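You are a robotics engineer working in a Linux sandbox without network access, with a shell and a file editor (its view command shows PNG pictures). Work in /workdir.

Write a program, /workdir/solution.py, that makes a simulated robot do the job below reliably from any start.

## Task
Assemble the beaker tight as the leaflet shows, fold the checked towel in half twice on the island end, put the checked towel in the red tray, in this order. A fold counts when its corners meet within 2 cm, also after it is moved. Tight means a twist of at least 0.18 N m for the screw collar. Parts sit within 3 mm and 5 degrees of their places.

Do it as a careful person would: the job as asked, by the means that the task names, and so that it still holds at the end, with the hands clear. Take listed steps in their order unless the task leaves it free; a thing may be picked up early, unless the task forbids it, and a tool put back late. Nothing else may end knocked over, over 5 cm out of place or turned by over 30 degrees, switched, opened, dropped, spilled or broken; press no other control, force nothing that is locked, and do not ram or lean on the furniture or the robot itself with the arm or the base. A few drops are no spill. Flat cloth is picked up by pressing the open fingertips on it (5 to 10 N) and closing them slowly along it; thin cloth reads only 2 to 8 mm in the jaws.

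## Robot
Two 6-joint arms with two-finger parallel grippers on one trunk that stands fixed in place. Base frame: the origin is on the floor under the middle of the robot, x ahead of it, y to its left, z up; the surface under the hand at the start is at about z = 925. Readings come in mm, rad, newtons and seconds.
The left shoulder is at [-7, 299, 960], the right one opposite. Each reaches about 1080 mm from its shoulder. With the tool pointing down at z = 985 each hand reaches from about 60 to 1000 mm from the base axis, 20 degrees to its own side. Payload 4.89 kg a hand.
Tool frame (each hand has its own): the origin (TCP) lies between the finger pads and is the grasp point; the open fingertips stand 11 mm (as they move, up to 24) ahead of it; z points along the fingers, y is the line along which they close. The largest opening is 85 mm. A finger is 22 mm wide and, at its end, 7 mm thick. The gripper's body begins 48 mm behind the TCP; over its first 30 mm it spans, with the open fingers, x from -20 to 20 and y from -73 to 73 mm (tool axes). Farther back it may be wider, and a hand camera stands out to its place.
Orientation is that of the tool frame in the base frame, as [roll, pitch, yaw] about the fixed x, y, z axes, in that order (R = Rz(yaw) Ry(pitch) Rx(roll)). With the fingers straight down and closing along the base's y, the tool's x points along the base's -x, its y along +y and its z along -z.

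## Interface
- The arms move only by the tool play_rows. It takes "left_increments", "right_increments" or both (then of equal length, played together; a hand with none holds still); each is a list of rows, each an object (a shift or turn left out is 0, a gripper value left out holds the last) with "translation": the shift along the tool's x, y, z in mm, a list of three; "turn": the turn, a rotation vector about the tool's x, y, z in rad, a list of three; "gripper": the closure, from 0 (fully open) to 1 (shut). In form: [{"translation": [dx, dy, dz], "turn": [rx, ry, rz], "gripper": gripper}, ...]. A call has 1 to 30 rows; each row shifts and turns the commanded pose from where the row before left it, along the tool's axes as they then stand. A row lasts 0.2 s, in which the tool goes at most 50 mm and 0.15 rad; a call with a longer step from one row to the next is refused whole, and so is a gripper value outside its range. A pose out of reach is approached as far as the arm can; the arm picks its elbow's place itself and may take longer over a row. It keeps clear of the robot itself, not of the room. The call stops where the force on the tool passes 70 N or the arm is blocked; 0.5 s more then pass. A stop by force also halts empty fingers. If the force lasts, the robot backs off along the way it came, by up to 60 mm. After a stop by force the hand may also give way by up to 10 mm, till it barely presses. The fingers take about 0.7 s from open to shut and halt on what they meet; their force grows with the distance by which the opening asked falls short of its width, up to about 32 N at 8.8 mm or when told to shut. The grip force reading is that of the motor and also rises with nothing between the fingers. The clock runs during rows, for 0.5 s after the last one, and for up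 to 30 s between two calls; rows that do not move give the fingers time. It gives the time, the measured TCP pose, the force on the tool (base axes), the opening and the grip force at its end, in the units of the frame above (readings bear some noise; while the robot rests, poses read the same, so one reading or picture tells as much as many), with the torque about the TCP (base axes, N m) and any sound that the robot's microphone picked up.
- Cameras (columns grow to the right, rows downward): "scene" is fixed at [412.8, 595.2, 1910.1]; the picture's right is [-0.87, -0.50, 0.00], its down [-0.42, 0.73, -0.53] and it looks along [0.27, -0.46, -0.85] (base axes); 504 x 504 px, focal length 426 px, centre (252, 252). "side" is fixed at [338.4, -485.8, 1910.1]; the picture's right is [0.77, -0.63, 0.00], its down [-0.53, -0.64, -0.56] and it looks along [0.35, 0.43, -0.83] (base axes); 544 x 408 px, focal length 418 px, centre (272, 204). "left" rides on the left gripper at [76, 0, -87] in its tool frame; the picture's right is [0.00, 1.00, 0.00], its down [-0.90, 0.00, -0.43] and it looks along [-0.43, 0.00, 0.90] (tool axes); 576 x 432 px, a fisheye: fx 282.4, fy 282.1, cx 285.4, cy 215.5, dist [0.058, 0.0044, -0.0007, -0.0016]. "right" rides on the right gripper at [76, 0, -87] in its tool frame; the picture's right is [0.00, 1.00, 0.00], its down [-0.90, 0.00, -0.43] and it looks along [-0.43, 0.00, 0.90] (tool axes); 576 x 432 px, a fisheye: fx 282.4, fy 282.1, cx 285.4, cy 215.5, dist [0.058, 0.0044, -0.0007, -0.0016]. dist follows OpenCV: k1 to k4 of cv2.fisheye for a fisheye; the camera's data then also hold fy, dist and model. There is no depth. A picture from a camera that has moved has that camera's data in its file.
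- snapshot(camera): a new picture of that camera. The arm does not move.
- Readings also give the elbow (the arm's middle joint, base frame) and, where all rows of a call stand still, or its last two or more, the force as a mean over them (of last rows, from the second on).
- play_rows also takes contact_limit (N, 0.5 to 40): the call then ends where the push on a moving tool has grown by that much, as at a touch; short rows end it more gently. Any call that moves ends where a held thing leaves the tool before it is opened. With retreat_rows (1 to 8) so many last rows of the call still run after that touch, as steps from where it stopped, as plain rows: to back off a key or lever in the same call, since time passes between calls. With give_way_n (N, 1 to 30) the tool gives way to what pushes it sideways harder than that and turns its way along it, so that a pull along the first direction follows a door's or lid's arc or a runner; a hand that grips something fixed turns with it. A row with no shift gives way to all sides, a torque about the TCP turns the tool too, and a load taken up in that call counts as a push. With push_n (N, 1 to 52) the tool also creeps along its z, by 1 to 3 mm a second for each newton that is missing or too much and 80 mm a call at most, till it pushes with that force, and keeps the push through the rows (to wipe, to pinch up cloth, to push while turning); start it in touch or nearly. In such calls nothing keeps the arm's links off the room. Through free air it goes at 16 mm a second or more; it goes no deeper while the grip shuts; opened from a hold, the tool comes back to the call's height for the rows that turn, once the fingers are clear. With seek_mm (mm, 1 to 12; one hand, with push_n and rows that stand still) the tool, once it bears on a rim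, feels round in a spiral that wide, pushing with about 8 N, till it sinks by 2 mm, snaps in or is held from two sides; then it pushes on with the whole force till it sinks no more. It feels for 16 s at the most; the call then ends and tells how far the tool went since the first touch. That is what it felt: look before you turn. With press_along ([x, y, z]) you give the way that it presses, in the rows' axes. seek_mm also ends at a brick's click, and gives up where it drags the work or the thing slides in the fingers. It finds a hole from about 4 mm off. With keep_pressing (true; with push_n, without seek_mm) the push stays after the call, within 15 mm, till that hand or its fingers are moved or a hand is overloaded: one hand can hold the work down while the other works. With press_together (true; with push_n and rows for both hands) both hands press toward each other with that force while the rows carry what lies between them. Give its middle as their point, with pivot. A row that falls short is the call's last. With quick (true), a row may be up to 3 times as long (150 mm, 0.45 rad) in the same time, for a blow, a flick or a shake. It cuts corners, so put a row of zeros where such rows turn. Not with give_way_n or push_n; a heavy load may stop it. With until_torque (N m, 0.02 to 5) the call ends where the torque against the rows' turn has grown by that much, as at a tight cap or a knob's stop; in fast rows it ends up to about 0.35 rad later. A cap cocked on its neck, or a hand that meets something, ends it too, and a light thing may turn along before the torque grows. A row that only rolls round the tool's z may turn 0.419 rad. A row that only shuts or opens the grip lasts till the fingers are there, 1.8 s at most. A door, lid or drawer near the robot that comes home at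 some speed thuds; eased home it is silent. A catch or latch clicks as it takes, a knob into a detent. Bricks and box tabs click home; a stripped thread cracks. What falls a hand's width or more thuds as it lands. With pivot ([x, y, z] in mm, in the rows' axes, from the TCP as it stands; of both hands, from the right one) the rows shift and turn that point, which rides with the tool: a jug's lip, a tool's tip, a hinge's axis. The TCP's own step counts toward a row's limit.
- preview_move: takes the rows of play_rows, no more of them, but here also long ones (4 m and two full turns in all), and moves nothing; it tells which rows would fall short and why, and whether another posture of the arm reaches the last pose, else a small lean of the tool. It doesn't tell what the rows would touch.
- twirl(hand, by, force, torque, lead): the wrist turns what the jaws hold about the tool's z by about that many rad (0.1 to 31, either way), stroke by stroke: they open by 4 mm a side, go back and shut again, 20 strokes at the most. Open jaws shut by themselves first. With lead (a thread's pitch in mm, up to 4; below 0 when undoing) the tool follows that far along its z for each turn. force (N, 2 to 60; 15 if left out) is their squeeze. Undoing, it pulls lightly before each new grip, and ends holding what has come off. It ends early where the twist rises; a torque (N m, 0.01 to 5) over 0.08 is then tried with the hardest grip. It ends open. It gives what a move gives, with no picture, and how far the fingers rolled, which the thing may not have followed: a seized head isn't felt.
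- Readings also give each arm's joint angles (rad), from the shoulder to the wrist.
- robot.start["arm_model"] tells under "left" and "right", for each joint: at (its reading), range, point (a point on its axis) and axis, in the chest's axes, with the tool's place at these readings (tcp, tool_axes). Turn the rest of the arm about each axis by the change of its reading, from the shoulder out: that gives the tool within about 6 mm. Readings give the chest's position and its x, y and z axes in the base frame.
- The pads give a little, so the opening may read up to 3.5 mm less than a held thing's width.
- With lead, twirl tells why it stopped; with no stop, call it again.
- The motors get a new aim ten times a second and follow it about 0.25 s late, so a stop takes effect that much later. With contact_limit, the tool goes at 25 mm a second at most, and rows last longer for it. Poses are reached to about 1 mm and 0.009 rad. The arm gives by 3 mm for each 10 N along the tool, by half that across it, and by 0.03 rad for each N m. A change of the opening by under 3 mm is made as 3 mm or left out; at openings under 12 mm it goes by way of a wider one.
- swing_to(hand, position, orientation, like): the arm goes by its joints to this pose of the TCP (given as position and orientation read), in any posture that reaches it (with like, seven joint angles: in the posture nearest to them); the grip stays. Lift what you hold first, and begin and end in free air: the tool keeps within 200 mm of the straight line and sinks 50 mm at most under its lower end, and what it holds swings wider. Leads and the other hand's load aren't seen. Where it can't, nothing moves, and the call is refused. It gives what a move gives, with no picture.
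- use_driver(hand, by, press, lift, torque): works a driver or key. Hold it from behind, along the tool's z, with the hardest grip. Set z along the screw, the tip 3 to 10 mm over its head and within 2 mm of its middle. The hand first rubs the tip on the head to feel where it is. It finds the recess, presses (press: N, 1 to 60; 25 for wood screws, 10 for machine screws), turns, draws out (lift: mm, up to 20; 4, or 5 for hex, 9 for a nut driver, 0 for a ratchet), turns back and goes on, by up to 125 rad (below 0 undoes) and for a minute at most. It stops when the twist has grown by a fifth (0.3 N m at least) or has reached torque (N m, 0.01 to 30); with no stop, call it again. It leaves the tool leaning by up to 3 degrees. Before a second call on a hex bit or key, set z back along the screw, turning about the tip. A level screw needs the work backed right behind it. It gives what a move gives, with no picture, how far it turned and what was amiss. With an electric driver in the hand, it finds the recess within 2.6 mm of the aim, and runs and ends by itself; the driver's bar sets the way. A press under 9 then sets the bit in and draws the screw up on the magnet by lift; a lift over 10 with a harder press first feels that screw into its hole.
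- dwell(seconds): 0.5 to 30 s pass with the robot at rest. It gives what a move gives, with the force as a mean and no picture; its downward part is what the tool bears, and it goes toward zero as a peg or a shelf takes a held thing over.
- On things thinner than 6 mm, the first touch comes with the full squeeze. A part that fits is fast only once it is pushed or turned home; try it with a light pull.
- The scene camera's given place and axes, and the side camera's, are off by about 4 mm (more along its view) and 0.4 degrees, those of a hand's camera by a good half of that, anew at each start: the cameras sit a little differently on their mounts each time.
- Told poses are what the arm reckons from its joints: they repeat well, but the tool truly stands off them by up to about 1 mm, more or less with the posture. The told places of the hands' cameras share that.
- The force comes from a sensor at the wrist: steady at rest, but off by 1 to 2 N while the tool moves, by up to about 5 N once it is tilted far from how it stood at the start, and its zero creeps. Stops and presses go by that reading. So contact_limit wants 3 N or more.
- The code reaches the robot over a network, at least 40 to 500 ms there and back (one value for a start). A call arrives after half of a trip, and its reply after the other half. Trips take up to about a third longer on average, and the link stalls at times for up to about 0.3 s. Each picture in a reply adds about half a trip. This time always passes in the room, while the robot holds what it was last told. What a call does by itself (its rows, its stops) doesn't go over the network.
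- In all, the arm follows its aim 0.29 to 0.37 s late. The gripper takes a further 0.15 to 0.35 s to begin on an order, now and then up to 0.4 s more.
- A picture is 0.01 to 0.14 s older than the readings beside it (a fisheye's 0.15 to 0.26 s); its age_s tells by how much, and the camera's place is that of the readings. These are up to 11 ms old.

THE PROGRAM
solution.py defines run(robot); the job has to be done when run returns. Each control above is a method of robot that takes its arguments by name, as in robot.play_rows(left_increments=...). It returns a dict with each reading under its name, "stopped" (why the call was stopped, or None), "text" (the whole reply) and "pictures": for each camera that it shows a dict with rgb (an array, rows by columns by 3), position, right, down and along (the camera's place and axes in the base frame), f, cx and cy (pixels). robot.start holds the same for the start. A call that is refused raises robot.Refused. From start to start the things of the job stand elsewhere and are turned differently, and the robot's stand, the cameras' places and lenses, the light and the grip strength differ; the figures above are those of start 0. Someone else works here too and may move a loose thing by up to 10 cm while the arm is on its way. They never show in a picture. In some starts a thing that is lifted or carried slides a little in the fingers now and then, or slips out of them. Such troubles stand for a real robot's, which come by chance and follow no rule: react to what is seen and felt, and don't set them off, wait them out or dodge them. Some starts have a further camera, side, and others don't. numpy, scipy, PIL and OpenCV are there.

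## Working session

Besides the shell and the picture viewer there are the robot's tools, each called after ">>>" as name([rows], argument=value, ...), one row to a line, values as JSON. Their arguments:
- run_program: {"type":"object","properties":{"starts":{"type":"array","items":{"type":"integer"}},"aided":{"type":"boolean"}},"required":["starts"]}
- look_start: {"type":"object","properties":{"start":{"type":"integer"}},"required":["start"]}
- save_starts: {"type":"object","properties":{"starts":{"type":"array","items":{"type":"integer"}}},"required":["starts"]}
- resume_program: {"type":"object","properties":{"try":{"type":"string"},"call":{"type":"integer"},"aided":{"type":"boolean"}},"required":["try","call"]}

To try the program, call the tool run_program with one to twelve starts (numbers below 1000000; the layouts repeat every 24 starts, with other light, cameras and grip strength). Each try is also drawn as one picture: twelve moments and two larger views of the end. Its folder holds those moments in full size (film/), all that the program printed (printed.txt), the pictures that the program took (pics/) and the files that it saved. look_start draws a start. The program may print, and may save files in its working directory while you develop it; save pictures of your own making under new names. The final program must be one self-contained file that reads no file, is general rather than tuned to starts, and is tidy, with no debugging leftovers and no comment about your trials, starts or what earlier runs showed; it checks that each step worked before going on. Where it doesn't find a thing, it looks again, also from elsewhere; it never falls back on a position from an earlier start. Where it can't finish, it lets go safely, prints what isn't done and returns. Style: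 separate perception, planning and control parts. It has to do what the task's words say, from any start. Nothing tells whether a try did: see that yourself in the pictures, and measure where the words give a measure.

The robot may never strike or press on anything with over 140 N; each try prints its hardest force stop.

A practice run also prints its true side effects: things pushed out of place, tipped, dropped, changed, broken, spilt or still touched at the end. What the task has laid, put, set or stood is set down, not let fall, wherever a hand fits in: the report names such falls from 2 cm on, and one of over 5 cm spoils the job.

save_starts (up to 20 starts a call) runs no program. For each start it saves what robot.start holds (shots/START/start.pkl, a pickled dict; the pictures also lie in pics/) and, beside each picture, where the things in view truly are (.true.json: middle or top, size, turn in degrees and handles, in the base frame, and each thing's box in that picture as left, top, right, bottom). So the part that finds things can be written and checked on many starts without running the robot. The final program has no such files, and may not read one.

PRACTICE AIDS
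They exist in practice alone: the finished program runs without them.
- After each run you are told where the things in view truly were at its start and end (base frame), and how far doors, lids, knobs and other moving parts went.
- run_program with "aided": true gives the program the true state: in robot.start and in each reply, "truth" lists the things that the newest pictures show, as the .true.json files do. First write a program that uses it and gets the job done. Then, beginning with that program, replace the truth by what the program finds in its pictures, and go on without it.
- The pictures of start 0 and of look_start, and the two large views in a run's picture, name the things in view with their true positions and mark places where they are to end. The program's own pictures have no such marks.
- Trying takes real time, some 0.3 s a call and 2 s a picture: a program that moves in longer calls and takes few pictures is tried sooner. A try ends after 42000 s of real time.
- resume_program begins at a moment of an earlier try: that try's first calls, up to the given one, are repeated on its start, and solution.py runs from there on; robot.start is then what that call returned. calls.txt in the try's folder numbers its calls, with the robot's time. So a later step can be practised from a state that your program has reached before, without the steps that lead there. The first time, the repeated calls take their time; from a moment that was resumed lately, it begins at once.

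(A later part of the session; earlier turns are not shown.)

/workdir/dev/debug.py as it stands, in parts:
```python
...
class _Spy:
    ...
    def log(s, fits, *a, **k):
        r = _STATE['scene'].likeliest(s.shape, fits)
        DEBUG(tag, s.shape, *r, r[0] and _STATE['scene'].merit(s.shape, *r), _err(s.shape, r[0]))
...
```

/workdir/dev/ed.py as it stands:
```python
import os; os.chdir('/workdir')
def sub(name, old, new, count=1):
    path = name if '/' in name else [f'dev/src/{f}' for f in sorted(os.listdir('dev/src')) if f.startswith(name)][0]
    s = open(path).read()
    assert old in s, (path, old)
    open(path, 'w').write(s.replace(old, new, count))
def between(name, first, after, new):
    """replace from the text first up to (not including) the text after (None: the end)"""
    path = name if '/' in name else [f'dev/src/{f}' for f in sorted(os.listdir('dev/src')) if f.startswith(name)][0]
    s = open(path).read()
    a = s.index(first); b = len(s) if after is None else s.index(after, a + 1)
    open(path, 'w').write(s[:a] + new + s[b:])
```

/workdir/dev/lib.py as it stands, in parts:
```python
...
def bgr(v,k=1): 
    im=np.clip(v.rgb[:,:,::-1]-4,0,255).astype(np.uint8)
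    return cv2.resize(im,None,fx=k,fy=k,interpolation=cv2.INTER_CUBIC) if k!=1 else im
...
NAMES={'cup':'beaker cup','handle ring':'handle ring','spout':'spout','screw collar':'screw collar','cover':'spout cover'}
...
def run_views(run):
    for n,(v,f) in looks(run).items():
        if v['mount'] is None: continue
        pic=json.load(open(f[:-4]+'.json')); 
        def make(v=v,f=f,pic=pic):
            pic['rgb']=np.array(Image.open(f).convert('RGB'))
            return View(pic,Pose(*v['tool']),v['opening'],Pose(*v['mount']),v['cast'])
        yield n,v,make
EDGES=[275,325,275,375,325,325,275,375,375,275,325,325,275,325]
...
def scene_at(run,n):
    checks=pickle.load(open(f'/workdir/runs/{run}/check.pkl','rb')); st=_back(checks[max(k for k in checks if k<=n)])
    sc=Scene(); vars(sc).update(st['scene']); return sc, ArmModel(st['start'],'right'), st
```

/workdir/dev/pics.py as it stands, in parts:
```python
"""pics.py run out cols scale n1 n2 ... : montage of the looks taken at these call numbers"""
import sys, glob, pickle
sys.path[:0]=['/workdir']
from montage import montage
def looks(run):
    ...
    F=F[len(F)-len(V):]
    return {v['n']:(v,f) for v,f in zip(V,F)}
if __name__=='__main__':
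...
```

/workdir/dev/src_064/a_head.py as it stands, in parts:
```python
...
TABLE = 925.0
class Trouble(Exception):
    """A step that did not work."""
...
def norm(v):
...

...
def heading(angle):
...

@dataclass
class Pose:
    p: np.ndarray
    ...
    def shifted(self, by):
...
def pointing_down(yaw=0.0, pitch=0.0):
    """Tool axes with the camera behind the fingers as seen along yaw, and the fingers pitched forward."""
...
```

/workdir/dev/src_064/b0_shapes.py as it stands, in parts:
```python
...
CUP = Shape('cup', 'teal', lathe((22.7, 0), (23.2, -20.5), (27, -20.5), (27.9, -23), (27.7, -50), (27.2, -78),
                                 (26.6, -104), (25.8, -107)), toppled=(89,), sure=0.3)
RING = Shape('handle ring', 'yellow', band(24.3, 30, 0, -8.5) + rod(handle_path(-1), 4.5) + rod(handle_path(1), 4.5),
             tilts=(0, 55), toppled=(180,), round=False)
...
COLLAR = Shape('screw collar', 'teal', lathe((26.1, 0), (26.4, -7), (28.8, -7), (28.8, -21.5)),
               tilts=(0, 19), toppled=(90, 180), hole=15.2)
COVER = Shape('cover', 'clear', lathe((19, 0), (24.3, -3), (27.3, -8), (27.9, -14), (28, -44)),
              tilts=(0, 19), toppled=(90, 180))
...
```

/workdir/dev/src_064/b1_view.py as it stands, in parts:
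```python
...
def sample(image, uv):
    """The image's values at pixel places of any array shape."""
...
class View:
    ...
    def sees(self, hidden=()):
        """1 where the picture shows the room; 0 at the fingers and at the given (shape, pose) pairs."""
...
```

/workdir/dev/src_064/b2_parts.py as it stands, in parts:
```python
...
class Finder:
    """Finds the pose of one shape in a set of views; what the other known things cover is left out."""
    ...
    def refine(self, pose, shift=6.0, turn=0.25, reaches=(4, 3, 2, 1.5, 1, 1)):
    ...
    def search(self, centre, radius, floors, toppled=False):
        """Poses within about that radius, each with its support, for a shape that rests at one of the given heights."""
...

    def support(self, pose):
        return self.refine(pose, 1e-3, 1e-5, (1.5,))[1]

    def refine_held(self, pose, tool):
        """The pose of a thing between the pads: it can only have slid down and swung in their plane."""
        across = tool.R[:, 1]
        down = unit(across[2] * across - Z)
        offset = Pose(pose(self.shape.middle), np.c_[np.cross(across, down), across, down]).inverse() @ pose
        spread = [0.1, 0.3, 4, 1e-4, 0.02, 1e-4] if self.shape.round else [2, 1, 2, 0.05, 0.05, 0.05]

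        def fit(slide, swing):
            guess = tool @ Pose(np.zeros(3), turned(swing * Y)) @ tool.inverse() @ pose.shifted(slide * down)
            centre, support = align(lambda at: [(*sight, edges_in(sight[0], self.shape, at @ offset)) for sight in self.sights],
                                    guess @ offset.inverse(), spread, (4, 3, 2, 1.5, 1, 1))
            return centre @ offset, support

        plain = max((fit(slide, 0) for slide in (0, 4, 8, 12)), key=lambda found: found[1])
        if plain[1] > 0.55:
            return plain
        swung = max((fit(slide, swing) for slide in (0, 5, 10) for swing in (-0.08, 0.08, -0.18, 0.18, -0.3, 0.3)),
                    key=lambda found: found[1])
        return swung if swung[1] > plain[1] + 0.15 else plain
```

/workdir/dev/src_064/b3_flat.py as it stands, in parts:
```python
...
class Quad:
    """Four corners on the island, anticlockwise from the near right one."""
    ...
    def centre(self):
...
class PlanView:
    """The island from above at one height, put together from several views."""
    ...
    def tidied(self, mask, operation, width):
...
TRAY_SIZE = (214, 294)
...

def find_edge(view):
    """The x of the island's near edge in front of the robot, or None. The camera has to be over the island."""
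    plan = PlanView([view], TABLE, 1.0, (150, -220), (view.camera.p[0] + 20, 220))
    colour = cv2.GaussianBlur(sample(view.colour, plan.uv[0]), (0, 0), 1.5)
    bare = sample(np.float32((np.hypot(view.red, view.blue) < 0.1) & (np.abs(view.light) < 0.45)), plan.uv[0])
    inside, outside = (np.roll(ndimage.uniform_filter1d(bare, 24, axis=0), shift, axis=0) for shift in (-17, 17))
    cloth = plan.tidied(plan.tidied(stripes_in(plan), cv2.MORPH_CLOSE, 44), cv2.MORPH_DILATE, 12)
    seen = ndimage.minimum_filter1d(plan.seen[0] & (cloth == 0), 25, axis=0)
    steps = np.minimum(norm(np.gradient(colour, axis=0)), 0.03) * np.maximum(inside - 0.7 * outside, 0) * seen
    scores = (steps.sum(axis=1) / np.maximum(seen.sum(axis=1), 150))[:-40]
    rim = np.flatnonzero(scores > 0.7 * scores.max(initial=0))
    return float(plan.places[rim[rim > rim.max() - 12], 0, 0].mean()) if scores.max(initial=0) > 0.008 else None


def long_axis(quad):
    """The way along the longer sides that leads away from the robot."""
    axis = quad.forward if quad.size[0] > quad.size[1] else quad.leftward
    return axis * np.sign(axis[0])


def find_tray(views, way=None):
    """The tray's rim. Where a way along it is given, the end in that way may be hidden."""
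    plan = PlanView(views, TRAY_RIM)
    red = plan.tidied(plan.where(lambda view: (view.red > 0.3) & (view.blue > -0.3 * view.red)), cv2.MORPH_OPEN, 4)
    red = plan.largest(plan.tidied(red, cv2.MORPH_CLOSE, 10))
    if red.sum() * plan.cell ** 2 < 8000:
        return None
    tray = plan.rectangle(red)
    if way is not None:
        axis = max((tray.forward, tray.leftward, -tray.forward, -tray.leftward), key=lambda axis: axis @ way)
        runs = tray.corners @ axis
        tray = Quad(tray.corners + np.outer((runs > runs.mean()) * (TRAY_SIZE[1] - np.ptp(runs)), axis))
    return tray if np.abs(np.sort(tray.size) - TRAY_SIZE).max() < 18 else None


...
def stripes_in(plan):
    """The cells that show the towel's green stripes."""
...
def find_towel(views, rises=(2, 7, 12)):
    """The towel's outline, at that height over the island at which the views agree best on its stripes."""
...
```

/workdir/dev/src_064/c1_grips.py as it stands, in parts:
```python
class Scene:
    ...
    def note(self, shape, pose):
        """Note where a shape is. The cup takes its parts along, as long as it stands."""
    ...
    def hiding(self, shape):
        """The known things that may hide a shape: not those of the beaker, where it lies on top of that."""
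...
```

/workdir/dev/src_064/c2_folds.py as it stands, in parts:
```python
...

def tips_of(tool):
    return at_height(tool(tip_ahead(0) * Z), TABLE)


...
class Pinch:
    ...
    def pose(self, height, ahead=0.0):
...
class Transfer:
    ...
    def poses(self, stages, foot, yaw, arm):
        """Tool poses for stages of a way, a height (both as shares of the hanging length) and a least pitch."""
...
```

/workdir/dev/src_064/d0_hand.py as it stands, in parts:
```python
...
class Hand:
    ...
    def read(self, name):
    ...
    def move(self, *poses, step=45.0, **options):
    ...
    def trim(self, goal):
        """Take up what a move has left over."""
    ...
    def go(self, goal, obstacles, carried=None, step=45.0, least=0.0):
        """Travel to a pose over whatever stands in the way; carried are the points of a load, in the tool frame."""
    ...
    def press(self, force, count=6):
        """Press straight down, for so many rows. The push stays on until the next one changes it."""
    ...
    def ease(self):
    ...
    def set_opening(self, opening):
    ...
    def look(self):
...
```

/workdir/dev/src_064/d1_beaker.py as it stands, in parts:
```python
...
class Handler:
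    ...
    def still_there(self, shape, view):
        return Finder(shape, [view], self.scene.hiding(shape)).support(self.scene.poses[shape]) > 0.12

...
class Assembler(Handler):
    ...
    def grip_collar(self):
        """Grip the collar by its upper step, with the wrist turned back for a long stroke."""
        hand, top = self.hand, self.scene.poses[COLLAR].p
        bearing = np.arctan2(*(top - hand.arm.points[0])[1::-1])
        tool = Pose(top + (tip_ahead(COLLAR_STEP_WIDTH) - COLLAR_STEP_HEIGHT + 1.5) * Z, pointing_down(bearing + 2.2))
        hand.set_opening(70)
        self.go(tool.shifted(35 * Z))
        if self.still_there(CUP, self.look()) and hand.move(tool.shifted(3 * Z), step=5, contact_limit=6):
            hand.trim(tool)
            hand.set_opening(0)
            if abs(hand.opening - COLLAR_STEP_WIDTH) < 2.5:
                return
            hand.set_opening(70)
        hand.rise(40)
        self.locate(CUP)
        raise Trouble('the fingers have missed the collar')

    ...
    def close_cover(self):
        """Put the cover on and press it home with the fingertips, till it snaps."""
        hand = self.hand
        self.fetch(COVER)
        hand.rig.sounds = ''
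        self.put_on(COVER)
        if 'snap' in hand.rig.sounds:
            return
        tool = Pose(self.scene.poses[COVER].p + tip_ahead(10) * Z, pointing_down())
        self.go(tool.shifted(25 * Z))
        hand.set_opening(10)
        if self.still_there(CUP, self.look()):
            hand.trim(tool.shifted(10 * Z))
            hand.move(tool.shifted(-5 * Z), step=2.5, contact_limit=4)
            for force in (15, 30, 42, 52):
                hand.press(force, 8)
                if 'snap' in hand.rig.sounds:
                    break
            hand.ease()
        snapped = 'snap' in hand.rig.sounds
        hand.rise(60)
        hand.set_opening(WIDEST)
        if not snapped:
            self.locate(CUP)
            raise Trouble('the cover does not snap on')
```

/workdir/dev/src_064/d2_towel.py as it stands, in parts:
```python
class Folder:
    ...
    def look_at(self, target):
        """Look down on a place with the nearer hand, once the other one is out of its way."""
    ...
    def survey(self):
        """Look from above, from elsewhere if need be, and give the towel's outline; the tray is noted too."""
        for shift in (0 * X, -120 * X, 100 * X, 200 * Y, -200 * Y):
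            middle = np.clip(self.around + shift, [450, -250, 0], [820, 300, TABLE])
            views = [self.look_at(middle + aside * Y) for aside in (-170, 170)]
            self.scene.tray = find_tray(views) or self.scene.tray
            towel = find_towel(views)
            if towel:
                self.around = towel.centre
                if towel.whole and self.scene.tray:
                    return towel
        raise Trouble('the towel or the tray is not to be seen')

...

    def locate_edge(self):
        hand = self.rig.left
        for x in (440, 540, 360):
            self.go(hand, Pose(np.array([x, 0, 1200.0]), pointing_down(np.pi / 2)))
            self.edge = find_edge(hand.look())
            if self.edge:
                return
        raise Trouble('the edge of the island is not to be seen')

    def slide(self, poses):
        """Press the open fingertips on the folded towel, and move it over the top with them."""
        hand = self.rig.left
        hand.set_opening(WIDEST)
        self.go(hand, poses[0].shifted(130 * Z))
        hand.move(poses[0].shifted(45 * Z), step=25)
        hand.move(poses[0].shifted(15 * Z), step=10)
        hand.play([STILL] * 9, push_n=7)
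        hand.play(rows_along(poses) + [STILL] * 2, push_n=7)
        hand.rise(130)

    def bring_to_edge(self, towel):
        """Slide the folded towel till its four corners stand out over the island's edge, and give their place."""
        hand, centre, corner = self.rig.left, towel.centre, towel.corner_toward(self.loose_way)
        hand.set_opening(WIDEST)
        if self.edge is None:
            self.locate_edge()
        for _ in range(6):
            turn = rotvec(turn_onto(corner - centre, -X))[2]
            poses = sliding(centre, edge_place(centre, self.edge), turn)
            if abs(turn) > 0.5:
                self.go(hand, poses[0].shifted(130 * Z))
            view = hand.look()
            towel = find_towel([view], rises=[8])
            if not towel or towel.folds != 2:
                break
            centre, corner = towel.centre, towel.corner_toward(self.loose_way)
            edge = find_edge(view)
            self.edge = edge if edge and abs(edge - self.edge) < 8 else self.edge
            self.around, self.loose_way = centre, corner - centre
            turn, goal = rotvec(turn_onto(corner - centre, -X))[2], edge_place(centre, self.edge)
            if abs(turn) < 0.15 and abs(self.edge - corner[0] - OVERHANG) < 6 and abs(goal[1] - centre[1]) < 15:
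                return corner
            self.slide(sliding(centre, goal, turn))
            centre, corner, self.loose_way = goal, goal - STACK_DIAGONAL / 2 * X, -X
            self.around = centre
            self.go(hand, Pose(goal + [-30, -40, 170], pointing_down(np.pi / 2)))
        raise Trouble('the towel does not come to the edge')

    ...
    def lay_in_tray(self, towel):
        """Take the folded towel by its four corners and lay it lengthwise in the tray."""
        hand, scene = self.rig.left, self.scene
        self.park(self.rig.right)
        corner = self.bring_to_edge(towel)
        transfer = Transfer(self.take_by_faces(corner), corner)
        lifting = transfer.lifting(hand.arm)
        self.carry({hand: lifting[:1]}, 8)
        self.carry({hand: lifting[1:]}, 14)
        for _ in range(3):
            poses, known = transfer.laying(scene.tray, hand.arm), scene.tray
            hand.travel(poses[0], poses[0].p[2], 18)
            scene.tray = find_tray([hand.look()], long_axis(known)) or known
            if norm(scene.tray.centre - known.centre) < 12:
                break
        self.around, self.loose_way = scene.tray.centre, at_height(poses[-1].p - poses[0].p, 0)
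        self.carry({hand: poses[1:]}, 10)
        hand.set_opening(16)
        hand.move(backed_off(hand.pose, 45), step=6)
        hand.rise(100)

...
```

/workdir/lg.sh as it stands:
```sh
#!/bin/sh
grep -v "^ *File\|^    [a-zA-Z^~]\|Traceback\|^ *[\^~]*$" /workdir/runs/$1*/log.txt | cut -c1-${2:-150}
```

```bash
cd /workdir && cat > dev/t35.py <<'EOF'
exec(open('/workdir/dev/lib.py').read())
rng=np.random.default_rng(0)
def test(sc,v,s):
    p,sup=Finder(s,[v],sc.hiding(s)).refine(sc.poses[s],[2.5,2.5,.5],1e-4,(4,3,2,1))
    return sup, norm(p.p-sc.poses[s].p), p
for run in sorted(glob.glob('/workdir/runs/064_start*')):
    run=run.split('/')[-1]; lines=open(f'/workdir/runs/{run}/log.txt').read().splitlines()
    L={n:(v,m) for n,v,m in run_views(run)}
    n0=[int(l.split()[0]) for l in lines if 'CHECK fit screw' in l][0]
    ns=[int(l.split()[0]) for l in lines if 'support cup' in l and int(l.split()[0])>n0]
    ns=sorted(set(ns[:2]+ns[-3:]))
    for n in ns:
        sc,arm,st=scene_at(run,n); v=L[n][1](); T=L[n][0]['truth']
        held=[l for l in lines if l.split()[0]==str(n) and 'held cover' in l]
        tc=np.array(T['spout cover']['centre'],float); kind='grip'
        if held: v.carried=[(COVER,Pose(tc+22*Z))]; sc.poses.pop(COVER,None); kind='held'
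        elif tc[2]>1040 and abs(tc[2]-1057)<8: sc.poses[COVER]=Pose(tc+22*Z); kind='press'
        out=[]; c=sc.poses[CUP]; cov=sc.poses.get(COVER)
        for s in (CUP,RING,COLLAR)+((COVER,) if kind=='press' else ()):
            a,d,p=test(sc,v,s); worst=0
            for k in range(6):
                sh=rng.uniform(12,50)*heading(rng.uniform(0,7))
                sc.note(CUP,c.shifted(sh))
                if kind=='press': sc.poses[COVER]=cov.shifted(sh)
                b,e,_=test(sc,v,s); worst=max(worst,b*(e<5))
            sc.note(CUP,c)
            if kind=='press': sc.poses[COVER]=cov
            out.append(f"{s.name[-6:]} {a:.2f}/{worst:.2f} d{d:.1f} e{norm((p.p-T[NAMES[s.name]]['centre'])[:2]):.1f}")
        print(run[9:],n,kind,*out,sep=' | ')
EOF
python dev/t35.py
```

```text
11 | 191 | grip | cup 0.44/0.06 d0.7 e1.0 | e ring 0.24/0.05 d0.4 e0.7 | collar 0.65/0.07 d0.6 e1.0
11 | 207 | grip | cup 0.43/0.13 d1.4 e1.6 | e ring 0.17/0.04 d1.1 e1.0 | collar 0.57/0.03 d2.0 e1.7
11 | 313 | held | cup 0.53/0.08 d2.5 e0.8 | e ring 0.08/0.05 d1.5 e2.6 | collar 0.59/0.02 d2.2 e0.4
11 | 316 | held | cup 0.32/0.17 d2.8 e0.9 | e ring 0.12/0.02 d2.1 e0.4 | collar 0.18/0.04 d1.5 e0.7
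11 | 328 | press | cup 0.20/0.05 d2.3 e0.3 | e ring 0.17/0.03 d3.4 e3.0 | collar 0.24/0.02 d2.3 e0.8 | cover 0.53/0.21 d0.9 e0.8
25 | 171 | grip | cup 0.38/0.03 d1.1 e0.9 | e ring 0.24/0.03 d1.1 e0.1 | collar 0.64/0.02 d0.9 e0.8
25 | 187 | grip | cup 0.37/0.03 d1.0 e0.8 | e ring 0.23/0.04 d1.5 e0.3 | collar 0.61/0.04 d2.1 e1.0
25 | 241 | held | cup 0.64/0.07 d1.5 e0.5 | e ring 0.14/0.04 d1.2 e0.7 | collar 0.65/0.02 d1.2 e0.4
25 | 244 | held | cup 0.33/0.17 d1.2 e0.1 | e ring 0.09/0.21 d1.5 e0.9 | collar 0.42/0.02 d1.1 e0.2
25 | 254 | press | cup 0.30/0.02 d1.6 e1.0 | e ring 0.24/0.01 d3.7 e2.3 | collar 0.24/0.03 d1.8 e0.9 | cover 0.56/0.20 d0.9 e0.9
26 | 179 | grip | cup 0.43/0.03 d2.6 e1.6 | e ring 0.11/0.03 d1.6 e0.7 | collar 0.71/0.03 d2.3 e1.3
26 | 192 | grip | cup 0.41/0.03 d2.5 e1.6 | e ring 0.11/0.01 d1.7 e0.7 | collar 0.70/0.03 d2.3 e1.3
26 | 292 | held | cup 0.60/0.05 d0.5 e1.1 | e ring 0.10/0.04 d0.2 e0.9 | collar 0.67/0.09 d0.3 e0.7
26 | 295 | held | cup 0.34/0.16 d0.6 e1.4 | e ring 0.13/0.14 d0.2 e0.9 | collar 0.30/0.03 d0.2 e0.8
26 | 305 | press | cup 0.29/0.02 d1.3 e2.0 | e ring 0.11/0.02 d0.8 e0.6 | collar 0.16/0.02 d0.5 e1.3 | cover 0.51/0.22 d1.2 e1.2
27 | 213 | grip | cup 0.46/0.06 d0.3 e0.6 | e ring 0.27/0.01 d0.6 e0.7 | collar 0.70/0.06 d0.3 e0.7
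27 | 227 | grip | cup 0.46/0.13 d1.6 e1.3 | e ring 0.22/0.02 d1.0 e1.1 | collar 0.62/0.06 d2.1 e1.9
27 | 286 | held | cup 0.61/0.05 d1.6 e1.0 | e ring 0.08/0.06 d1.6 e1.1 | collar 0.66/0.05 d1.3 e0.9
27 | 289 | held | cup 0.28/0.16 d1.2 e1.3 | e ring 0.06/0.01 d1.4 e3.0 | collar 0.28/0.02 d1.3 e0.7
27 | 299 | press | cup 0.27/0.01 d1.2 e1.4 | e ring 0.14/0.01 d2.4 e4.0 | collar 0.23/0.02 d1.4 e1.0 | cover 0.53/0.25 d1.2 e1.1
29 | 261 | grip | cup 0.44/0.12 d0.4 e0.6 | e ring 0.27/0.03 d0.5 e0.6 | collar 0.68/0.05 d0.2 e0.8
29 | 277 | grip | cup 0.43/0.13 d0.8 e0.7 | e ring 0.21/0.04 d1.2 e0.6 | collar 0.64/0.06 d2.1 e1.6
29 | 333 | held | cup 0.67/0.15 d2.0 e1.8 | e ring 0.29/0.01 d1.2 e1.7 | collar 0.69/0.04 d1.7 e1.3
29 | 336 | held | cup 0.39/0.15 d1.8 e0.8 | e ring 0.36/0.04 d1.6 e0.5 | collar 0.19/0.03 d0.8 e1.9
29 | 346 | press | cup 0.31/0.03 d2.5 e0.6 | e ring 0.42/0.02 d2.5 e0.3 | collar 0.06/0.03 d1.1 e1.8 | cover 0.58/0.16 d0.4 e0.3
31 | 200 | grip | cup 0.35/0.14 d1.2 e0.4 | e ring 0.25/0.02 d1.0 e0.1 | collar 0.65/0.03 d0.9 e0.6
31 | 216 | grip | cup 0.38/0.13 d1.0 e0.5 | e ring 0.16/0.02 d0.6 e0.4 | collar 0.58/0.03 d2.0 e1.2
31 | 266 | held | cup 0.61/0.06 d0.6 e0.4 | e ring 0.22/0.08 d0.7 e0.2 | collar 0.66/0.05 d0.5 e0.3
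31 | 269 | held | cup 0.35/0.08 d0.2 e0.4 | e ring 0.24/0.02 d1.4 e1.6 | collar 0.24/0.04 d0.1 e0.4
31 | 279 | press | cup 0.32/0.05 d0.5 e0.4 | e ring 0.40/0.01 d1.4 e1.9 | collar 0.09/0.04 d0.1 e0.3 | cover 0.54/0.18 d0.4 e0.4
34 | 208 | grip | cup 0.38/0.02 d1.8 e1.4 | e ring 0.29/0.02 d1.1 e0.9 | collar 0.68/0.05 d1.5 e0.8
34 | 223 | grip | cup 0.35/0.10 d2.1 e1.3 | e ring 0.28/0.02 d2.0 e1.1 | collar 0.56/0.02 d2.5 e1.5
34 | 386 | grip | cup 0.39/0.02 d2.1 e1.3 | e ring 0.27/0.01 d1.9 e1.0 | collar 0.55/0.02 d2.4 e1.4
34 | 399 | grip | cup 0.38/0.13 d2.0 e1.3 | e ring 0.28/0.03 d1.8 e0.9 | collar 0.54/0.04 d2.3 e1.3
34 | 413 | grip | cup 0.36/0.19 d2.2 e1.4 | e ring 0.28/0.04 d2.0 e1.1 | collar 0.53/0.03 d2.5 e1.5
36 | 195 | grip | cup 0.39/0.18 d1.0 e1.4 | e ring 0.22/0.02 d1.2 e1.3 | collar 0.51/0.02 d1.6 e0.5
36 | 211 | grip | cup 0.39/0.04 d0.3 e0.5 | e ring 0.20/0.02 d1.0 e0.9 | collar 0.57/0.04 d1.4 e1.1
36 | 411 | held | cup 0.52/0.10 d0.7 e1.9 | e ring 0.08/0.04 d1.0 e1.4 | collar 0.65/0.07 d1.1 e1.4
36 | 414 | held | cup 0.25/0.06 d1.0 e1.4 | e ring 0.11/0.09 d1.3 e1.1 | collar 0.34/0.03 d1.4 e1.1
36 | 452 | press | cup 0.14/0.02 d1.3 e1.2 | e ring 0.04/0.05 d1.5 e1.2 | collar 0.17/0.02 d1.6 e1.2 | cover 0.61/0.15 d0.3 e0.2
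37 | 216 | grip | cup 0.52/0.17 d0.6 e1.7 | e ring 0.25/0.03 d1.0 e0.7 | collar 0.73/0.05 d0.6 e1.1
37 | 232 | grip | cup 0.50/0.14 d0.6 e1.6 | e ring 0.21/0.01 d1.2 e0.8 | collar 0.70/0.04 d1.3 e1.2
37 | 291 | held | cup 0.68/0.03 d0.2 e0.3 | e ring 0.12/0.03 d0.4 e0.3 | collar 0.67/0.03 d0.5 e0.3
37 | 294 | held | cup 0.38/0.05 d0.3 e0.3 | e ring 0.14/0.01 d0.3 e0.2 | collar 0.35/0.02 d0.4 e0.1
37 | 304 | press | cup 0.39/0.04 d1.9 e0.5 | e ring 0.10/0.03 d2.3 e3.3 | collar 0.30/0.03 d1.9 e0.5 | cover 0.60/0.17 d0.6 e0.4
9 | 188 | grip | cup 0.51/0.04 d1.1 e0.6 | e ring 0.26/0.01 d0.7 e0.4 | collar 0.71/0.02 d1.2 e0.6
9 | 204 | grip | cup 0.51/0.19 d1.0 e0.5 | e ring 0.23/0.02 d0.8 e1.1 | collar 0.66/0.05 d1.5 e0.8
9 | 261 | held | cup 0.69/0.12 d0.7 e0.7 | e ring 0.12/0.07 d0.8 e1.0 | collar 0.71/0.08 d0.5 e0.5
9 | 264 | held | cup 0.44/0.08 d1.0 e0.9 | e ring 0.20/0.13 d1.6 e1.8 | collar 0.41/0.03 d0.7 e0.6
9 | 274 | press | cup 0.42/0.12 d0.9 e1.0 | e ring 0.29/0.01 d2.2 e2.4 | collar 0.28/0.11 d0.5 e0.6 | cover 0.60/0.18 d1.3 e1.2
```

```bash
cd /workdir && python - <<'EOF'
import glob,re,collections
D=collections.defaultdict(list)
for f in glob.glob('runs/06[014]_start*/log.txt')+glob.glob('runs/05[5-9]_start*/log.txt'):
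    L=open(f).read().splitlines()
    for i,l in enumerate(L):
        m=re.match(r'\s*(\d+)\s+\S+\s+support (.*?) ([\d.]+) err \[(.*?)\]',l)
        if m:
            e=max(abs(float(x)) for x in m[4].split())
            nxt=' '.join(L[i+1:i+5]); 
            kind='take' if ('take '+m[2] in nxt or 'TROUBLE in take' in nxt) else 'other'
            D[m[2],kind,e<6].append(float(m[3]))
for k in sorted(D): print(k,sorted(D[k])[:14] if k[2] else sorted(D[k])[::-1][:14],len(D[k]))
EOF
```

```text
('cover', 'take', False) [0.46, 0.16, 0.08] 3
('cover', 'take', True) [0.24, 0.3, 0.3, 0.31, 0.31, 0.32, 0.33, 0.36, 0.39, 0.39, 0.41, 0.41, 0.43, 0.45] 38
('cup', 'other', True) [0.04, 0.05, 0.05, 0.05, 0.05, 0.06, 0.06, 0.06, 0.07, 0.07, 0.07, 0.08, 0.08, 0.09] 239
('cup', 'take', False) [0.01, 0.0] 2
('cup', 'take', True) [0.32, 0.38, 0.43, 0.43, 0.44, 0.44, 0.44, 0.46, 0.47, 0.48, 0.51, 0.53, 0.54, 0.57] 23
('handle ring', 'take', False) [0.0] 1
('handle ring', 'take', True) [0.47, 0.52, 0.54, 0.54, 0.55, 0.67, 0.67, 0.67, 0.67, 0.68, 0.68, 0.7, 0.7, 0.71] 35
('screw collar', 'take', False) [0.0] 1
('screw collar', 'take', True) [0.51, 0.52, 0.53, 0.54, 0.54, 0.55, 0.59, 0.6, 0.6, 0.6, 0.6, 0.6, 0.61, 0.63] 20
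('spout', 'take', False) [0.06, 0.05, 0.05, 0.04] 4
('spout', 'take', True) [0.47, 0.85, 0.87, 0.87, 0.88, 0.89, 0.89, 0.89, 0.89, 0.89, 0.89, 0.89, 0.89, 0.9] 22
```

```bash
cd /workdir && python - <<'EOF'
import glob,re,collections
D=collections.defaultdict(list)
for f in glob.glob('runs/06[014]_start*/log.txt')+glob.glob('runs/05[5-9]_start*/log.txt'):
    L=open(f).read().splitlines()
    for i,l in enumerate(L):
        m=re.match(r'\s*(\d+)\s+\S+\s+support cup ([\d.]+) err \[(.*?)\]',l)
        if m:
            h=re.search(r'held (.*?) [\d.]+ moved',L[i-1])
            if h: D[h[1]].append(float(m[2]))
for k in sorted(D): print(k,sorted(D[k])[:14],len(D[k]))
EOF
```

```text
cover [0.09, 0.13, 0.15, 0.17, 0.19, 0.25, 0.27, 0.27, 0.27, 0.29, 0.32, 0.32, 0.33, 0.34] 45
handle ring [0.42, 0.44, 0.45, 0.45, 0.49, 0.51, 0.53, 0.54, 0.54, 0.55, 0.56, 0.56, 0.58, 0.58] 38
screw collar [0.29, 0.3, 0.32, 0.33, 0.35, 0.35, 0.36, 0.36, 0.38, 0.38, 0.39, 0.4, 0.41, 0.43] 34
spout [0.28, 0.29, 0.3, 0.31, 0.31, 0.33, 0.33, 0.34, 0.34, 0.36, 0.36, 0.37, 0.37, 0.38] 34
```

```bash
cd /workdir && cat > dev/t36.py <<'EOF'
exec(open('/workdir/dev/lib.py').read())
def scores_of(view):
    plan = PlanView([view], TABLE, 1.0, (150, -220), (460, 220))
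    colour = cv2.GaussianBlur(sample(view.colour, plan.uv[0]), (0, 0), 1.5)
    bare = sample(np.float32((np.hypot(view.red, view.blue) < 0.1) & (np.abs(view.light) < 0.45)), plan.uv[0])
    inside, outside = (np.roll(ndimage.uniform_filter1d(bare, 24, axis=0), shift, axis=0) for shift in (-17, 17))
    cloth = plan.tidied(plan.tidied(stripes_in(plan), cv2.MORPH_CLOSE, 44), cv2.MORPH_DILATE, 12)
    seen = ndimage.minimum_filter1d(plan.seen[0] & (cloth == 0), 25, axis=0)
    steps = np.minimum(norm(np.gradient(colour, axis=0)), 0.03) * np.maximum(inside - 0.7 * outside, 0) * seen
    return (steps.sum(axis=1) / np.maximum(seen.sum(axis=1), 150))[:-40]
ims=[]
for d in sorted(glob.glob('/workdir/runs/06[014]_start*')):
    run=d.split('/')[-1]; lines=open(d+'/log.txt').read().splitlines()
    if not os.path.exists(d+'/views.pkl'): continue
    L={n:(v,m) for n,v,m in run_views(run)}
    ns=[int(l.split()[0]) for l in lines if l[12:].startswith('edge ') or l[12:].startswith('  towel')][:3]
    if not ns: continue
    true=EDGES[int(run.split('start')[1])%24]; out=[]
    for n in ns:
        if n not in L: continue
        v=L[n][1](); s=scores_of(v); x=150+np.arange(len(s)); near=np.abs(x-true+3)<9
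        out.append(f"cam {v.camera.p[0]:.0f},{v.camera.p[2]:.0f} true {1000*s[near].max():.0f}@{x[near][s[near].argmax()]-true} false {1000*s[~near].max():.0f}@{x[~near][s[~near].argmax()]-true}")
        if n==ns[0]: ims.append(cv2.resize(bgr(v),None,fx=.5,fy=.5,interpolation=cv2.INTER_AREA))
    print(run,true,*out,sep=' | ')
while len(ims)%5: ims.append(0*ims[0])
cv2.imwrite('/workdir/v/a.png',np.vstack([np.hstack(ims[k:k+5]) for k in range(0,len(ims),5)]))
EOF
sed -i '1i import os' dev/t36.py; python dev/t36.py
```

```text
061_start4 | 325 | cam 443,1285 true 15@-3 false 19@-66 | cam 545,1151 true 30@-3 false 1@6 | cam 382,1182 true 13@-3 false 20@-68
061_start6 | 275 | cam 439,1281 true 24@-4 false 22@-16 | cam 476,1146 true 30@-3 false 1@7 | cam 330,1175 true 12@-4 false 19@-40
061_start8 | 375 | cam 440,1287 true 19@-4 false 19@-118 | cam 542,1152 true 14@-2 false 18@-39 | cam 432,1182 true 15@-4 false 18@-99
061_start9 | 275 | cam 441,1286 true 18@-3 false 24@-15 | cam 462,1151 true 30@-4 false 1@6 | cam 332,1180 true 13@-4 false 21@-41
064_start11 | 325 | cam 440,1290 true 19@-2 false 10@-67 | cam 497,1156 true 28@-5 false 23@-13 | cam 376,1185 true 15@-3 false 12@-70
064_start25 | 325 | cam 439,1280 true 16@-3 false 19@-67 | cam 537,1147 true 30@-2 false 2@7 | cam 379,1176 true 14@-4 false 18@-68
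064_start26 | 275 | cam 439,1285 true 21@-4 false 22@-17 | cam 472,1149 true 30@-4 false 2@6 | cam 330,1180 true 12@-5 false 16@-43
064_start27 | 375 | cam 438,1285 true 20@-4 false 15@-118 | cam 564,1150 true 18@-5 false 16@-30 | cam 428,1178 true 15@-4 false 16@-98
064_start29 | 325 | cam 439,1283 true 14@-5 false 21@-69 | cam 520,1149 true 30@-3 false 1@6 | cam 314,1178 true 11@-7 false 22@-99
064_start31 | 375 | cam 440,1289 true 17@-4 false 17@-118 | cam 552,1154 true 20@-4 false 12@-36 | cam 430,1183 true 15@-4 false 16@-98
064_start34 | 325 | cam 440,1292 true 16@-3 false 18@-69 | cam 509,1158 true 30@-5 false 4@-12 | cam 377,1187 true 14@-3 false 16@-71
064_start36 | 275 | cam 437,1286 true 18@-2 false 22@-15 | cam 495,1154 true 30@-6 false 1@-12 | cam 327,1182 true 14@-4 false 17@-43
064_start37 | 325 | cam 443,1290 true 14@-5 false 18@-68 | cam 546,1155 true 30@-1 false 2@7 | cam 382,1185 true 13@-5 false 18@-71
064_start9 | 275 | cam 441,1286 true 18@-3 false 24@-15 | cam 461,1152 true 30@-5 false 1@6 | cam 331,1181 true 13@-4 false 20@-41
```

```bash
cd /workdir && python - <<'EOF'
import sys; sys.path[:0]=['dev']
from ed import *
between('b3','def find_edge(view):','def long_axis','''def find_edge(views):
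    """The x of the island's near edge in front of the robot, as all views from over the island show it, or None."""
    plan = PlanView(views, TABLE, 1.0, (150, -220), (min(view.camera.p[0] for view in views) + 20, 220))
    cloth = plan.tidied(plan.tidied(stripes_in(plan), cv2.MORPH_CLOSE, 44), cv2.MORPH_DILATE, 12)
    profiles = []
    for view, uv, seen in zip(views, plan.uv, plan.seen):
        colour = cv2.GaussianBlur(sample(view.colour, uv), (0, 0), 1.5)
        bare = sample(np.float32((np.hypot(view.red, view.blue) < 0.1) & (np.abs(view.light) < 0.45)), uv)
        inside, outside = (np.roll(ndimage.uniform_filter1d(bare, 24, axis=0), shift, axis=0) for shift in (-17, 17))
        seen = ndimage.minimum_filter1d(seen & (cloth == 0), 25, axis=0)
        steps = np.minimum(norm(np.gradient(colour, axis=0)), 0.03) * np.maximum(inside - 0.7 * outside, 0) * seen
        profiles.append(steps.sum(axis=1) / np.maximum(seen.sum(axis=1), 150))
    scores = ndimage.maximum_filter1d(profiles, 5, axis=1).min(axis=0)[:-40]
    rim = np.flatnonzero(scores > 0.7 * scores.max(initial=0))
    return float(plan.places[rim[rim > rim.max() - 12], 0, 0].mean()) if scores.max(initial=0) > 0.007 else None


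''')
between('d2','    def locate_edge(self):','    def slide(','''    def locate_edge(self):
        """Look at the island's edge from two places; what lies below the top shifts between them."""
        hand, views = self.rig.left, []
        for x, z in ((440, 1200), (540, 1070), (400, 1100), (600, 1180)):
            self.go(hand, Pose(np.array([x, 0.0, z]), pointing_down(np.pi / 2)))
            views.append(hand.look())
            self.edge = len(views) > 1 and find_edge(views[-2:])
            if self.edge:
                return
        raise Trouble('the edge of the island is not to be seen')

''')
sub('d2','''        if self.edge is None:
            self.locate_edge()''','''        if not self.edge:
            self.locate_edge()''')
sub('d2','edge = find_edge(view)','edge = find_edge([view])')
sub('b3','''        tray = Quad(tray.corners + np.outer((runs > runs.mean()) * (TRAY_SIZE[1] - np.ptp(runs)), axis))
''','''        before = (np.abs(plan.places @ axis - runs.min() + 10) < 4) & (tray.outside(plan.places) < 15)
        if not before.any() or plan.seen.any(axis=0)[before].mean() < 0.5:
            return None
        tray = Quad(tray.corners + np.outer((runs > runs.mean()) * (TRAY_SIZE[1] - np.ptp(runs)), axis))
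''')
sub('b3','''"""The tray's rim. Where a way along it is given, the end in that way may be hidden."""''','''"""The tray's rim. Where a way along it is given, the end in that way may be hidden, though not the other one."""''')
EOF
cat > dev/t36.py <<'EOF'
import os
exec(open('/workdir/dev/lib.py').read())
for d in sorted(glob.glob('/workdir/runs/06[014]_start*')):
    run=d.split('/')[-1]; lines=open(d+'/log.txt').read().splitlines()
    if not os.path.exists(d+'/views.pkl'): continue
    L={n:(v,m) for n,v,m in run_views(run)}
    ns=[int(l.split()[0]) for l in lines if l[12:].startswith('edge ') or l[12:].startswith('  towel')][:3]
    if not ns: continue
    true=EDGES[int(run.split('start')[1])%24]
    V=[L[n][1]() for n in ns]; f=lambda e: e and round(e-true,1)
    out=[]
    nf=[int(l.split()[0]) for l in lines if l[12:].startswith('faces')]
    for n in [int(l.split()[0]) for l in lines if l[12:].startswith('  tray') and nf and int(l.split()[0])>nf[0]][:-1]:
        sc,_,_=scene_at(run,nf[0]); v=L[n][1](); t=find_tray([v],long_axis(sc.tray))
        out.append(t and (t.centre-L[n][0]['truth']['red tray']['centre'])[:2].round())
    print(run,true,f(find_edge(V[:2])),f(find_edge(V[1:3])),[f(find_edge([v])) for v in V],'tray',out,(np.degrees(np.arctan2(*long_axis(sc.tray)[1::-1])).round(),sc.tray.centre[:2].round()) if nf else '')
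EOF
python dev/t36.py
```

```text
061_start4 325 -3.5 -4.0 [-3.5, -3.5, -68.0] tray [None] (np.float64(-8.0), array([704., 396.]))
061_start6 275 -4.0 -4.0 [-4.0, -3.0, -40.0] tray [None] (np.float64(-7.0), array([687., 246.]))
061_start8 375 -2.0 -3.0 [-3.5, -2.5, -4.0] tray [None] (np.float64(1.0), array([717., 351.]))
061_start9 275 -3.0 -4.0 [-5.5, -3.5, -40.0] tray [None] (np.float64(-7.0), array([669., 404.]))
064_start11 325 -4.0 -4.0 [-2.5, -6.5, -3.5] tray [None] (np.float64(4.0), array([677., 344.]))
064_start25 325 -3.5 -3.5 [-3.0, -3.0, -4.0] tray [None] (np.float64(0.0), array([694., 368.]))
064_start26 275 -4.0 -4.5 [-4.0, -2.5, -4.5] tray [None] (np.float64(-3.0), array([666., 432.]))
064_start27 375 -4.0 -4.0 [-3.5, -4.5, -4.0] tray [None, None, None] (np.float64(-1.0), array([803., 437.]))
064_start29 325 -5.0 None [-68.0, -3.5, -98.5] tray [] 
064_start31 375 -4.0 -4.0 [-4.0, -4.0, -4.0] tray [None] (np.float64(5.0), array([700., 355.]))
064_start34 325 -3.5 -4.0 [-3.5, -5.5, -3.5] tray [None] (np.float64(4.0), array([618., 257.]))
064_start36 275 -2.5 -3.0 [-1.5, -4.0, -3.5] tray [None] (np.float64(0.0), array([660., 389.]))
064_start37 325 -4.0 -4.0 [-4.5, -2.0, -5.5] tray [None] (np.float64(4.0), array([685., 388.]))
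064_start9 275 -3.0 -4.0 [-5.5, -3.5, -40.0] tray [None] (np.float64(-6.0), array([669., 404.]))
```

```bash
cd /workdir && cat > dev/t37.py <<'EOF'
import os
exec(open('/workdir/dev/lib.py').read())
ims=[]
for run in ('064_start25','064_start27','064_start34','061_start6'):
    d='/workdir/runs/'+run; lines=open(d+'/log.txt').read().splitlines()
    L={n:(v,m) for n,v,m in run_views(run)}
    nf=[int(l.split()[0]) for l in lines if l[12:].startswith('faces')]
    n=[int(l.split()[0]) for l in lines if l[12:].startswith('  tray') and nf and int(l.split()[0])>nf[0]][0]
    v=L[n][1](); im=bgr(v); im[v.sees()==0]//=2; ims.append(im); print(v.camera.p, v.tool.p)
cv2.imwrite('/workdir/v/a.png',np.vstack([np.hstack(ims[:2]),np.hstack(ims[2:])]))
EOF
python dev/t37.py
```

```text
[ 738.82  260.99 1309.64] [ 802.7  310.  1234.2]
[ 838.21  335.37 1308.12] [ 909.5  376.8 1233. ]
[ 667.86  151.82 1317.53] [ 731.9  205.1 1231.7]
[ 722.83  136.67 1312.94] [ 789.1  173.2 1237.5]
```

View /workdir/v/a.png

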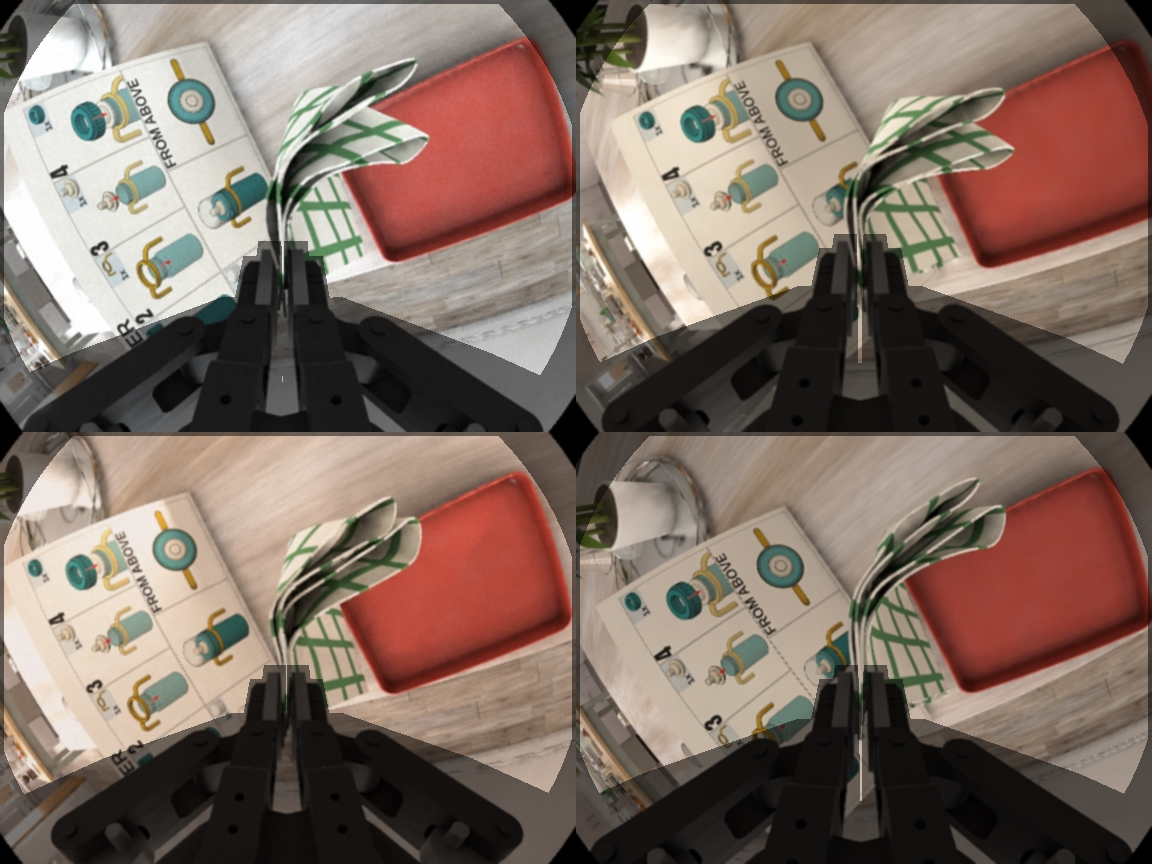

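```bash
cd /workdir && python - <<'EOF'
import sys; sys.path[:0]=['dev']
from ed import *
sub('b3','''        before = (np.abs(plan.places @ axis - runs.min() + 10) < 4) & (tray.outside(plan.places) < 15)
        if not before.any() or plan.seen.any(axis=0)[before].mean() < 0.5:
            return None
''','')
sub('b3',''' may be hidden, though not the other one."""''',''' may be hidden."""''')
sub('d2','find_tray([hand.look()], long_axis(known))','find_tray([hand.look()], -long_axis(known))')
sub('dev/t36.py','find_tray([v],long_axis(sc.tray))','find_tray([v],-long_axis(sc.tray))')
EOF
python dev/t36.py | sed 's/.*tray//'
```

```text
 [array([-4., -3.])] (np.float64(-8.0), array([704., 396.]))
 [array([-3., -0.])] (np.float64(-7.0), array([687., 246.]))
 [array([-2., -1.])] (np.float64(1.0), array([717., 351.]))
 [array([-1., -2.])] (np.float64(-7.0), array([669., 404.]))
 [array([-2., -3.])] (np.float64(4.0), array([677., 344.]))
 [array([-2.,  0.])] (np.float64(0.0), array([694., 368.]))
 [array([-2., -4.])] (np.float64(-3.0), array([666., 432.]))
 [array([-2., -2.]), array([-2., -2.]), array([-1., -1.])] (np.float64(-1.0), array([803., 437.]))
 [] 
 [array([-2., -2.])] (np.float64(5.0), array([700., 355.]))
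 [array([-2., -1.])] (np.float64(4.0), array([618., 257.]))
 [array([-2., -1.])] (np.float64(0.0), array([660., 389.]))
 [array([-3., -1.])] (np.float64(4.0), array([685., 388.]))
 [array([-2., -2.])] (np.float64(-6.0), array([669., 404.]))
```

```bash
cd /workdir && python - <<'EOF'
import sys; sys.path[:0]=['dev']
from ed import *
between('b2','    def support(self, pose):','    def refine_held','''    def support(self, pose):
        """The share of the shape's outline that the views confirm within a few mm of a pose."""
        found, support = self.refine(pose, [2.5, 2.5, 0.5], 1e-4, (4, 3, 2, 1))
        return support if norm(found.p - pose.p) < 5 else 0.0

''')
sub('d1','.support(self.scene.poses[shape]) > 0.12','.support(self.scene.poses[shape]) > 0.19')
sub('d1','if self.still_there(CUP, self.look()) and hand.move(tool.shifted(3 * Z)','if self.still_there(COLLAR, self.look()) and hand.move(tool.shifted(3 * Z)')
between('d1','''        if self.still_there(CUP, self.look()):
            hand.trim(tool.shifted(10 * Z))''','''        snapped = ''','''        if self.still_there(COVER, self.look()) and not hand.move(tool.shifted(-12 * Z), step=2.5, contact_limit=4):
            for force in (15, 30, 42, 52):
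                hand.press(force, 8)
                if 'snap' in hand.rig.sounds:
                    break
            hand.ease()
''')
sub('d1','''        self.go(tool.shifted(25 * Z))
        hand.set_opening(10)
''','''        self.go(tool.shifted(25 * Z))
        hand.set_opening(10)
        hand.trim(tool.shifted(20 * Z))
''')
sub('d2','''            if towel:
                self.around = towel.centre
                if towel.whole and self.scene.tray:
                    return towel
''','''            if towel and self.scene.tray and self.scene.tray.outside(towel.centre) < 0:
                towel = find_towel([self.look_at(self.scene.tray.centre + 60 * X)], rises=[11])
            if towel:
                self.around = towel.centre
                if towel.whole and self.scene.tray:
                    return towel
''')
between('c2','def tips_of(tool):','@dataclass\nclass Pinch','')
EOF
./lg.sh 064_start37 220 | sed -n '/CHECK close_cover/,$p'
```

```text
 313  574.5 == CHECK close_cover 
 319  582.9   tray [285.  212.4] err [ 1.1 -2.8]
 319  582.9 survey folds 0 [[602, -141], [900, -141], [900, 264], [602, 267]] size [297.8 406.9] fill 1.00 stray 0 whole True 2.00
 319  582.9     true [898, 267, 926] [[-297, 0, 0], [-298, -411, 0], [2, -411, 0]] d03 297 d12 300 max 508 top 939.0
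 319  582.9 == CHECK towel
 326  598.3   corner [ 601.8 -141.2] -> [ 600.2 -143.8] err [0.2 0.2 1. ]
 328  599.6   corner [601.8 267.3] -> [600.4 265.7] err [-0.6 -1.3  1. ]
 332  606.5     balance -0.84 1.10 9.80 0.63 1.10 9.60
 334  611.1 pinch right 4.00 [ 640.1 -123.1    1.8] left 4.30 [639.5 249.4   1.1]
 335  613.0   carry 2.40 [ 632.4 -128.1   23.2] 2.90 [633.4 253.   23.5]
 336  619.4   carry 2.40 [ 398.  -126.    21.7] 2.90 [398.4 255.   21.6]
 337  623.7   carry 2.40 [ 525.5 -127.3  114.6] 2.90 [526.  253.3 113.8]
 341  626.0   corner [ 655.  -145.5] -> [ 659.2 -148. ] err [2.2 1.  1. ]
 341  626.0   corner [655.2 271. ] -> [655.7 266.7] err [-1.3 -2.3  1. ]
 342  630.7   carry 2.40 [ 620.6 -129.3    8.5] 2.90 [613.2 249.8   8.4]
 352  650.7   tray [295.5 217.2] err [-3.1 -5.3]
 352  650.7 survey folds 1 [[517, -153], [667, -148], [652, 269], [505, 266]] size [148.4 418.4] fill 0.99 stray 0 whole True 2.00
 352  650.7     true [653, 267, 926] [[2, -1, 1], [11, -413, 11], [11, -416, 0]] d03 2 d12 11 max 416 top 937.0
 352  650.7 == CHECK towel
 358  663.3   corner [ 666.9 -148.4] -> [ 666.8 -149.4] err [ 2.8 -0.4  1. ]
 362  670.1     balance -0.40 1.70 10.30
 364  674.9 pinch left 4.30 [ 596.9 -108.     1.1]
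 365  676.9   carry 4.30 [ 596.1 -114.2   35.2]
 366  679.4   carry 4.30 [ 598.8 -174.6   33.4]
 367  684.8   carry 4.30 [594.3  11.6 165.5]
 369  685.8   corner [657.8 200.9] -> [656.5 207.1] err [3.5 0.1 1. ]
 370  692.1   carry 4.30 [588.9 164.7  12.7]
 381  713.8   tray [294.9 210.8] err [-4.7 -1.6]
 381  713.8 survey folds 2 [[512, 4], [664, 11], [648, 205], [503, 215]] size [148.8 203.3] fill 0.96 stray 0 whole True 7.00
 381  713.8     true [650, 213, 926] [[2, -1, 1], [-19, -2, 3], [-21, -13, 21]] d03 2 d12 21 max 33 top 955.0
 381  713.8 == CHECK towel
 386  727.6 edge 320.50
 389  735.4   towel 2 [[512, -2], [667, 5], [647, 210], [507, 213]] size [147.7 210.5] fill 0.99 stray 1 whole False
 397  756.4   slide [583.1 106.5 935.5] [411.    5.  935.5]
 400  760.0   towel 2 [[364, -123], [542, -3], [459, 127], [296, 8]] size [208.8 151. ] fill 0.98 stray 2 whole False
 407  776.2   slide [415.4   2.2 935.5] [407.5   2.2 935.5]
 410  781.4   towel 2 [[370, -122], [538, 4], [447, 130], [287, -10]] size [211.3 147.4] fill 0.99 stray 3 whole False
 417  797.6   slide [410.7   0.4 935.5] [408.5   0.4 935.5]
 420  802.8   towel 2 [[357, -119], [535, -8], [456, 126], [284, 3]] size [210.9 148.7] fill 0.99 stray 1 whole False
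 420  802.8 at edge 320.00 [284.    2.6 933. ] true [287, 8, 911] [[0, 2, 1], [-3, -6, 0], [17, -13, 35]] d03 2 d12 41 max 41 top 952.0
 429  827.4 faces 4.80 [-2.3 -0.1  2. ]
 430  829.2   carry 4.00 [318.4   3.3  29. ]
 431  835.4   carry 4.00 [507.5   2.6 287.8]
 434  843.1   tray [294.  210.6] err [ 1.  -0.4]
 436  853.2   carry 4.80 [609.5 436.9  13.3]
 445  868.8   tray [289.3 210.3] err [-0.4 -1.2]
 445  868.8 survey folds None [[619, 318], [778, 308], [752, 456], [565, 456]] size [173.2 149.3] fill 0.98 stray 7 whole True 12.00
 445  868.8     true [590, 457, 931] [[4, 2, 1], [-8, 0, 1], [9, -11, 7]] d03 5 d12 21 max 21 top 953.0
 445  868.8 == CHECK towel
 451  890.5 end; real s 1453.55
```

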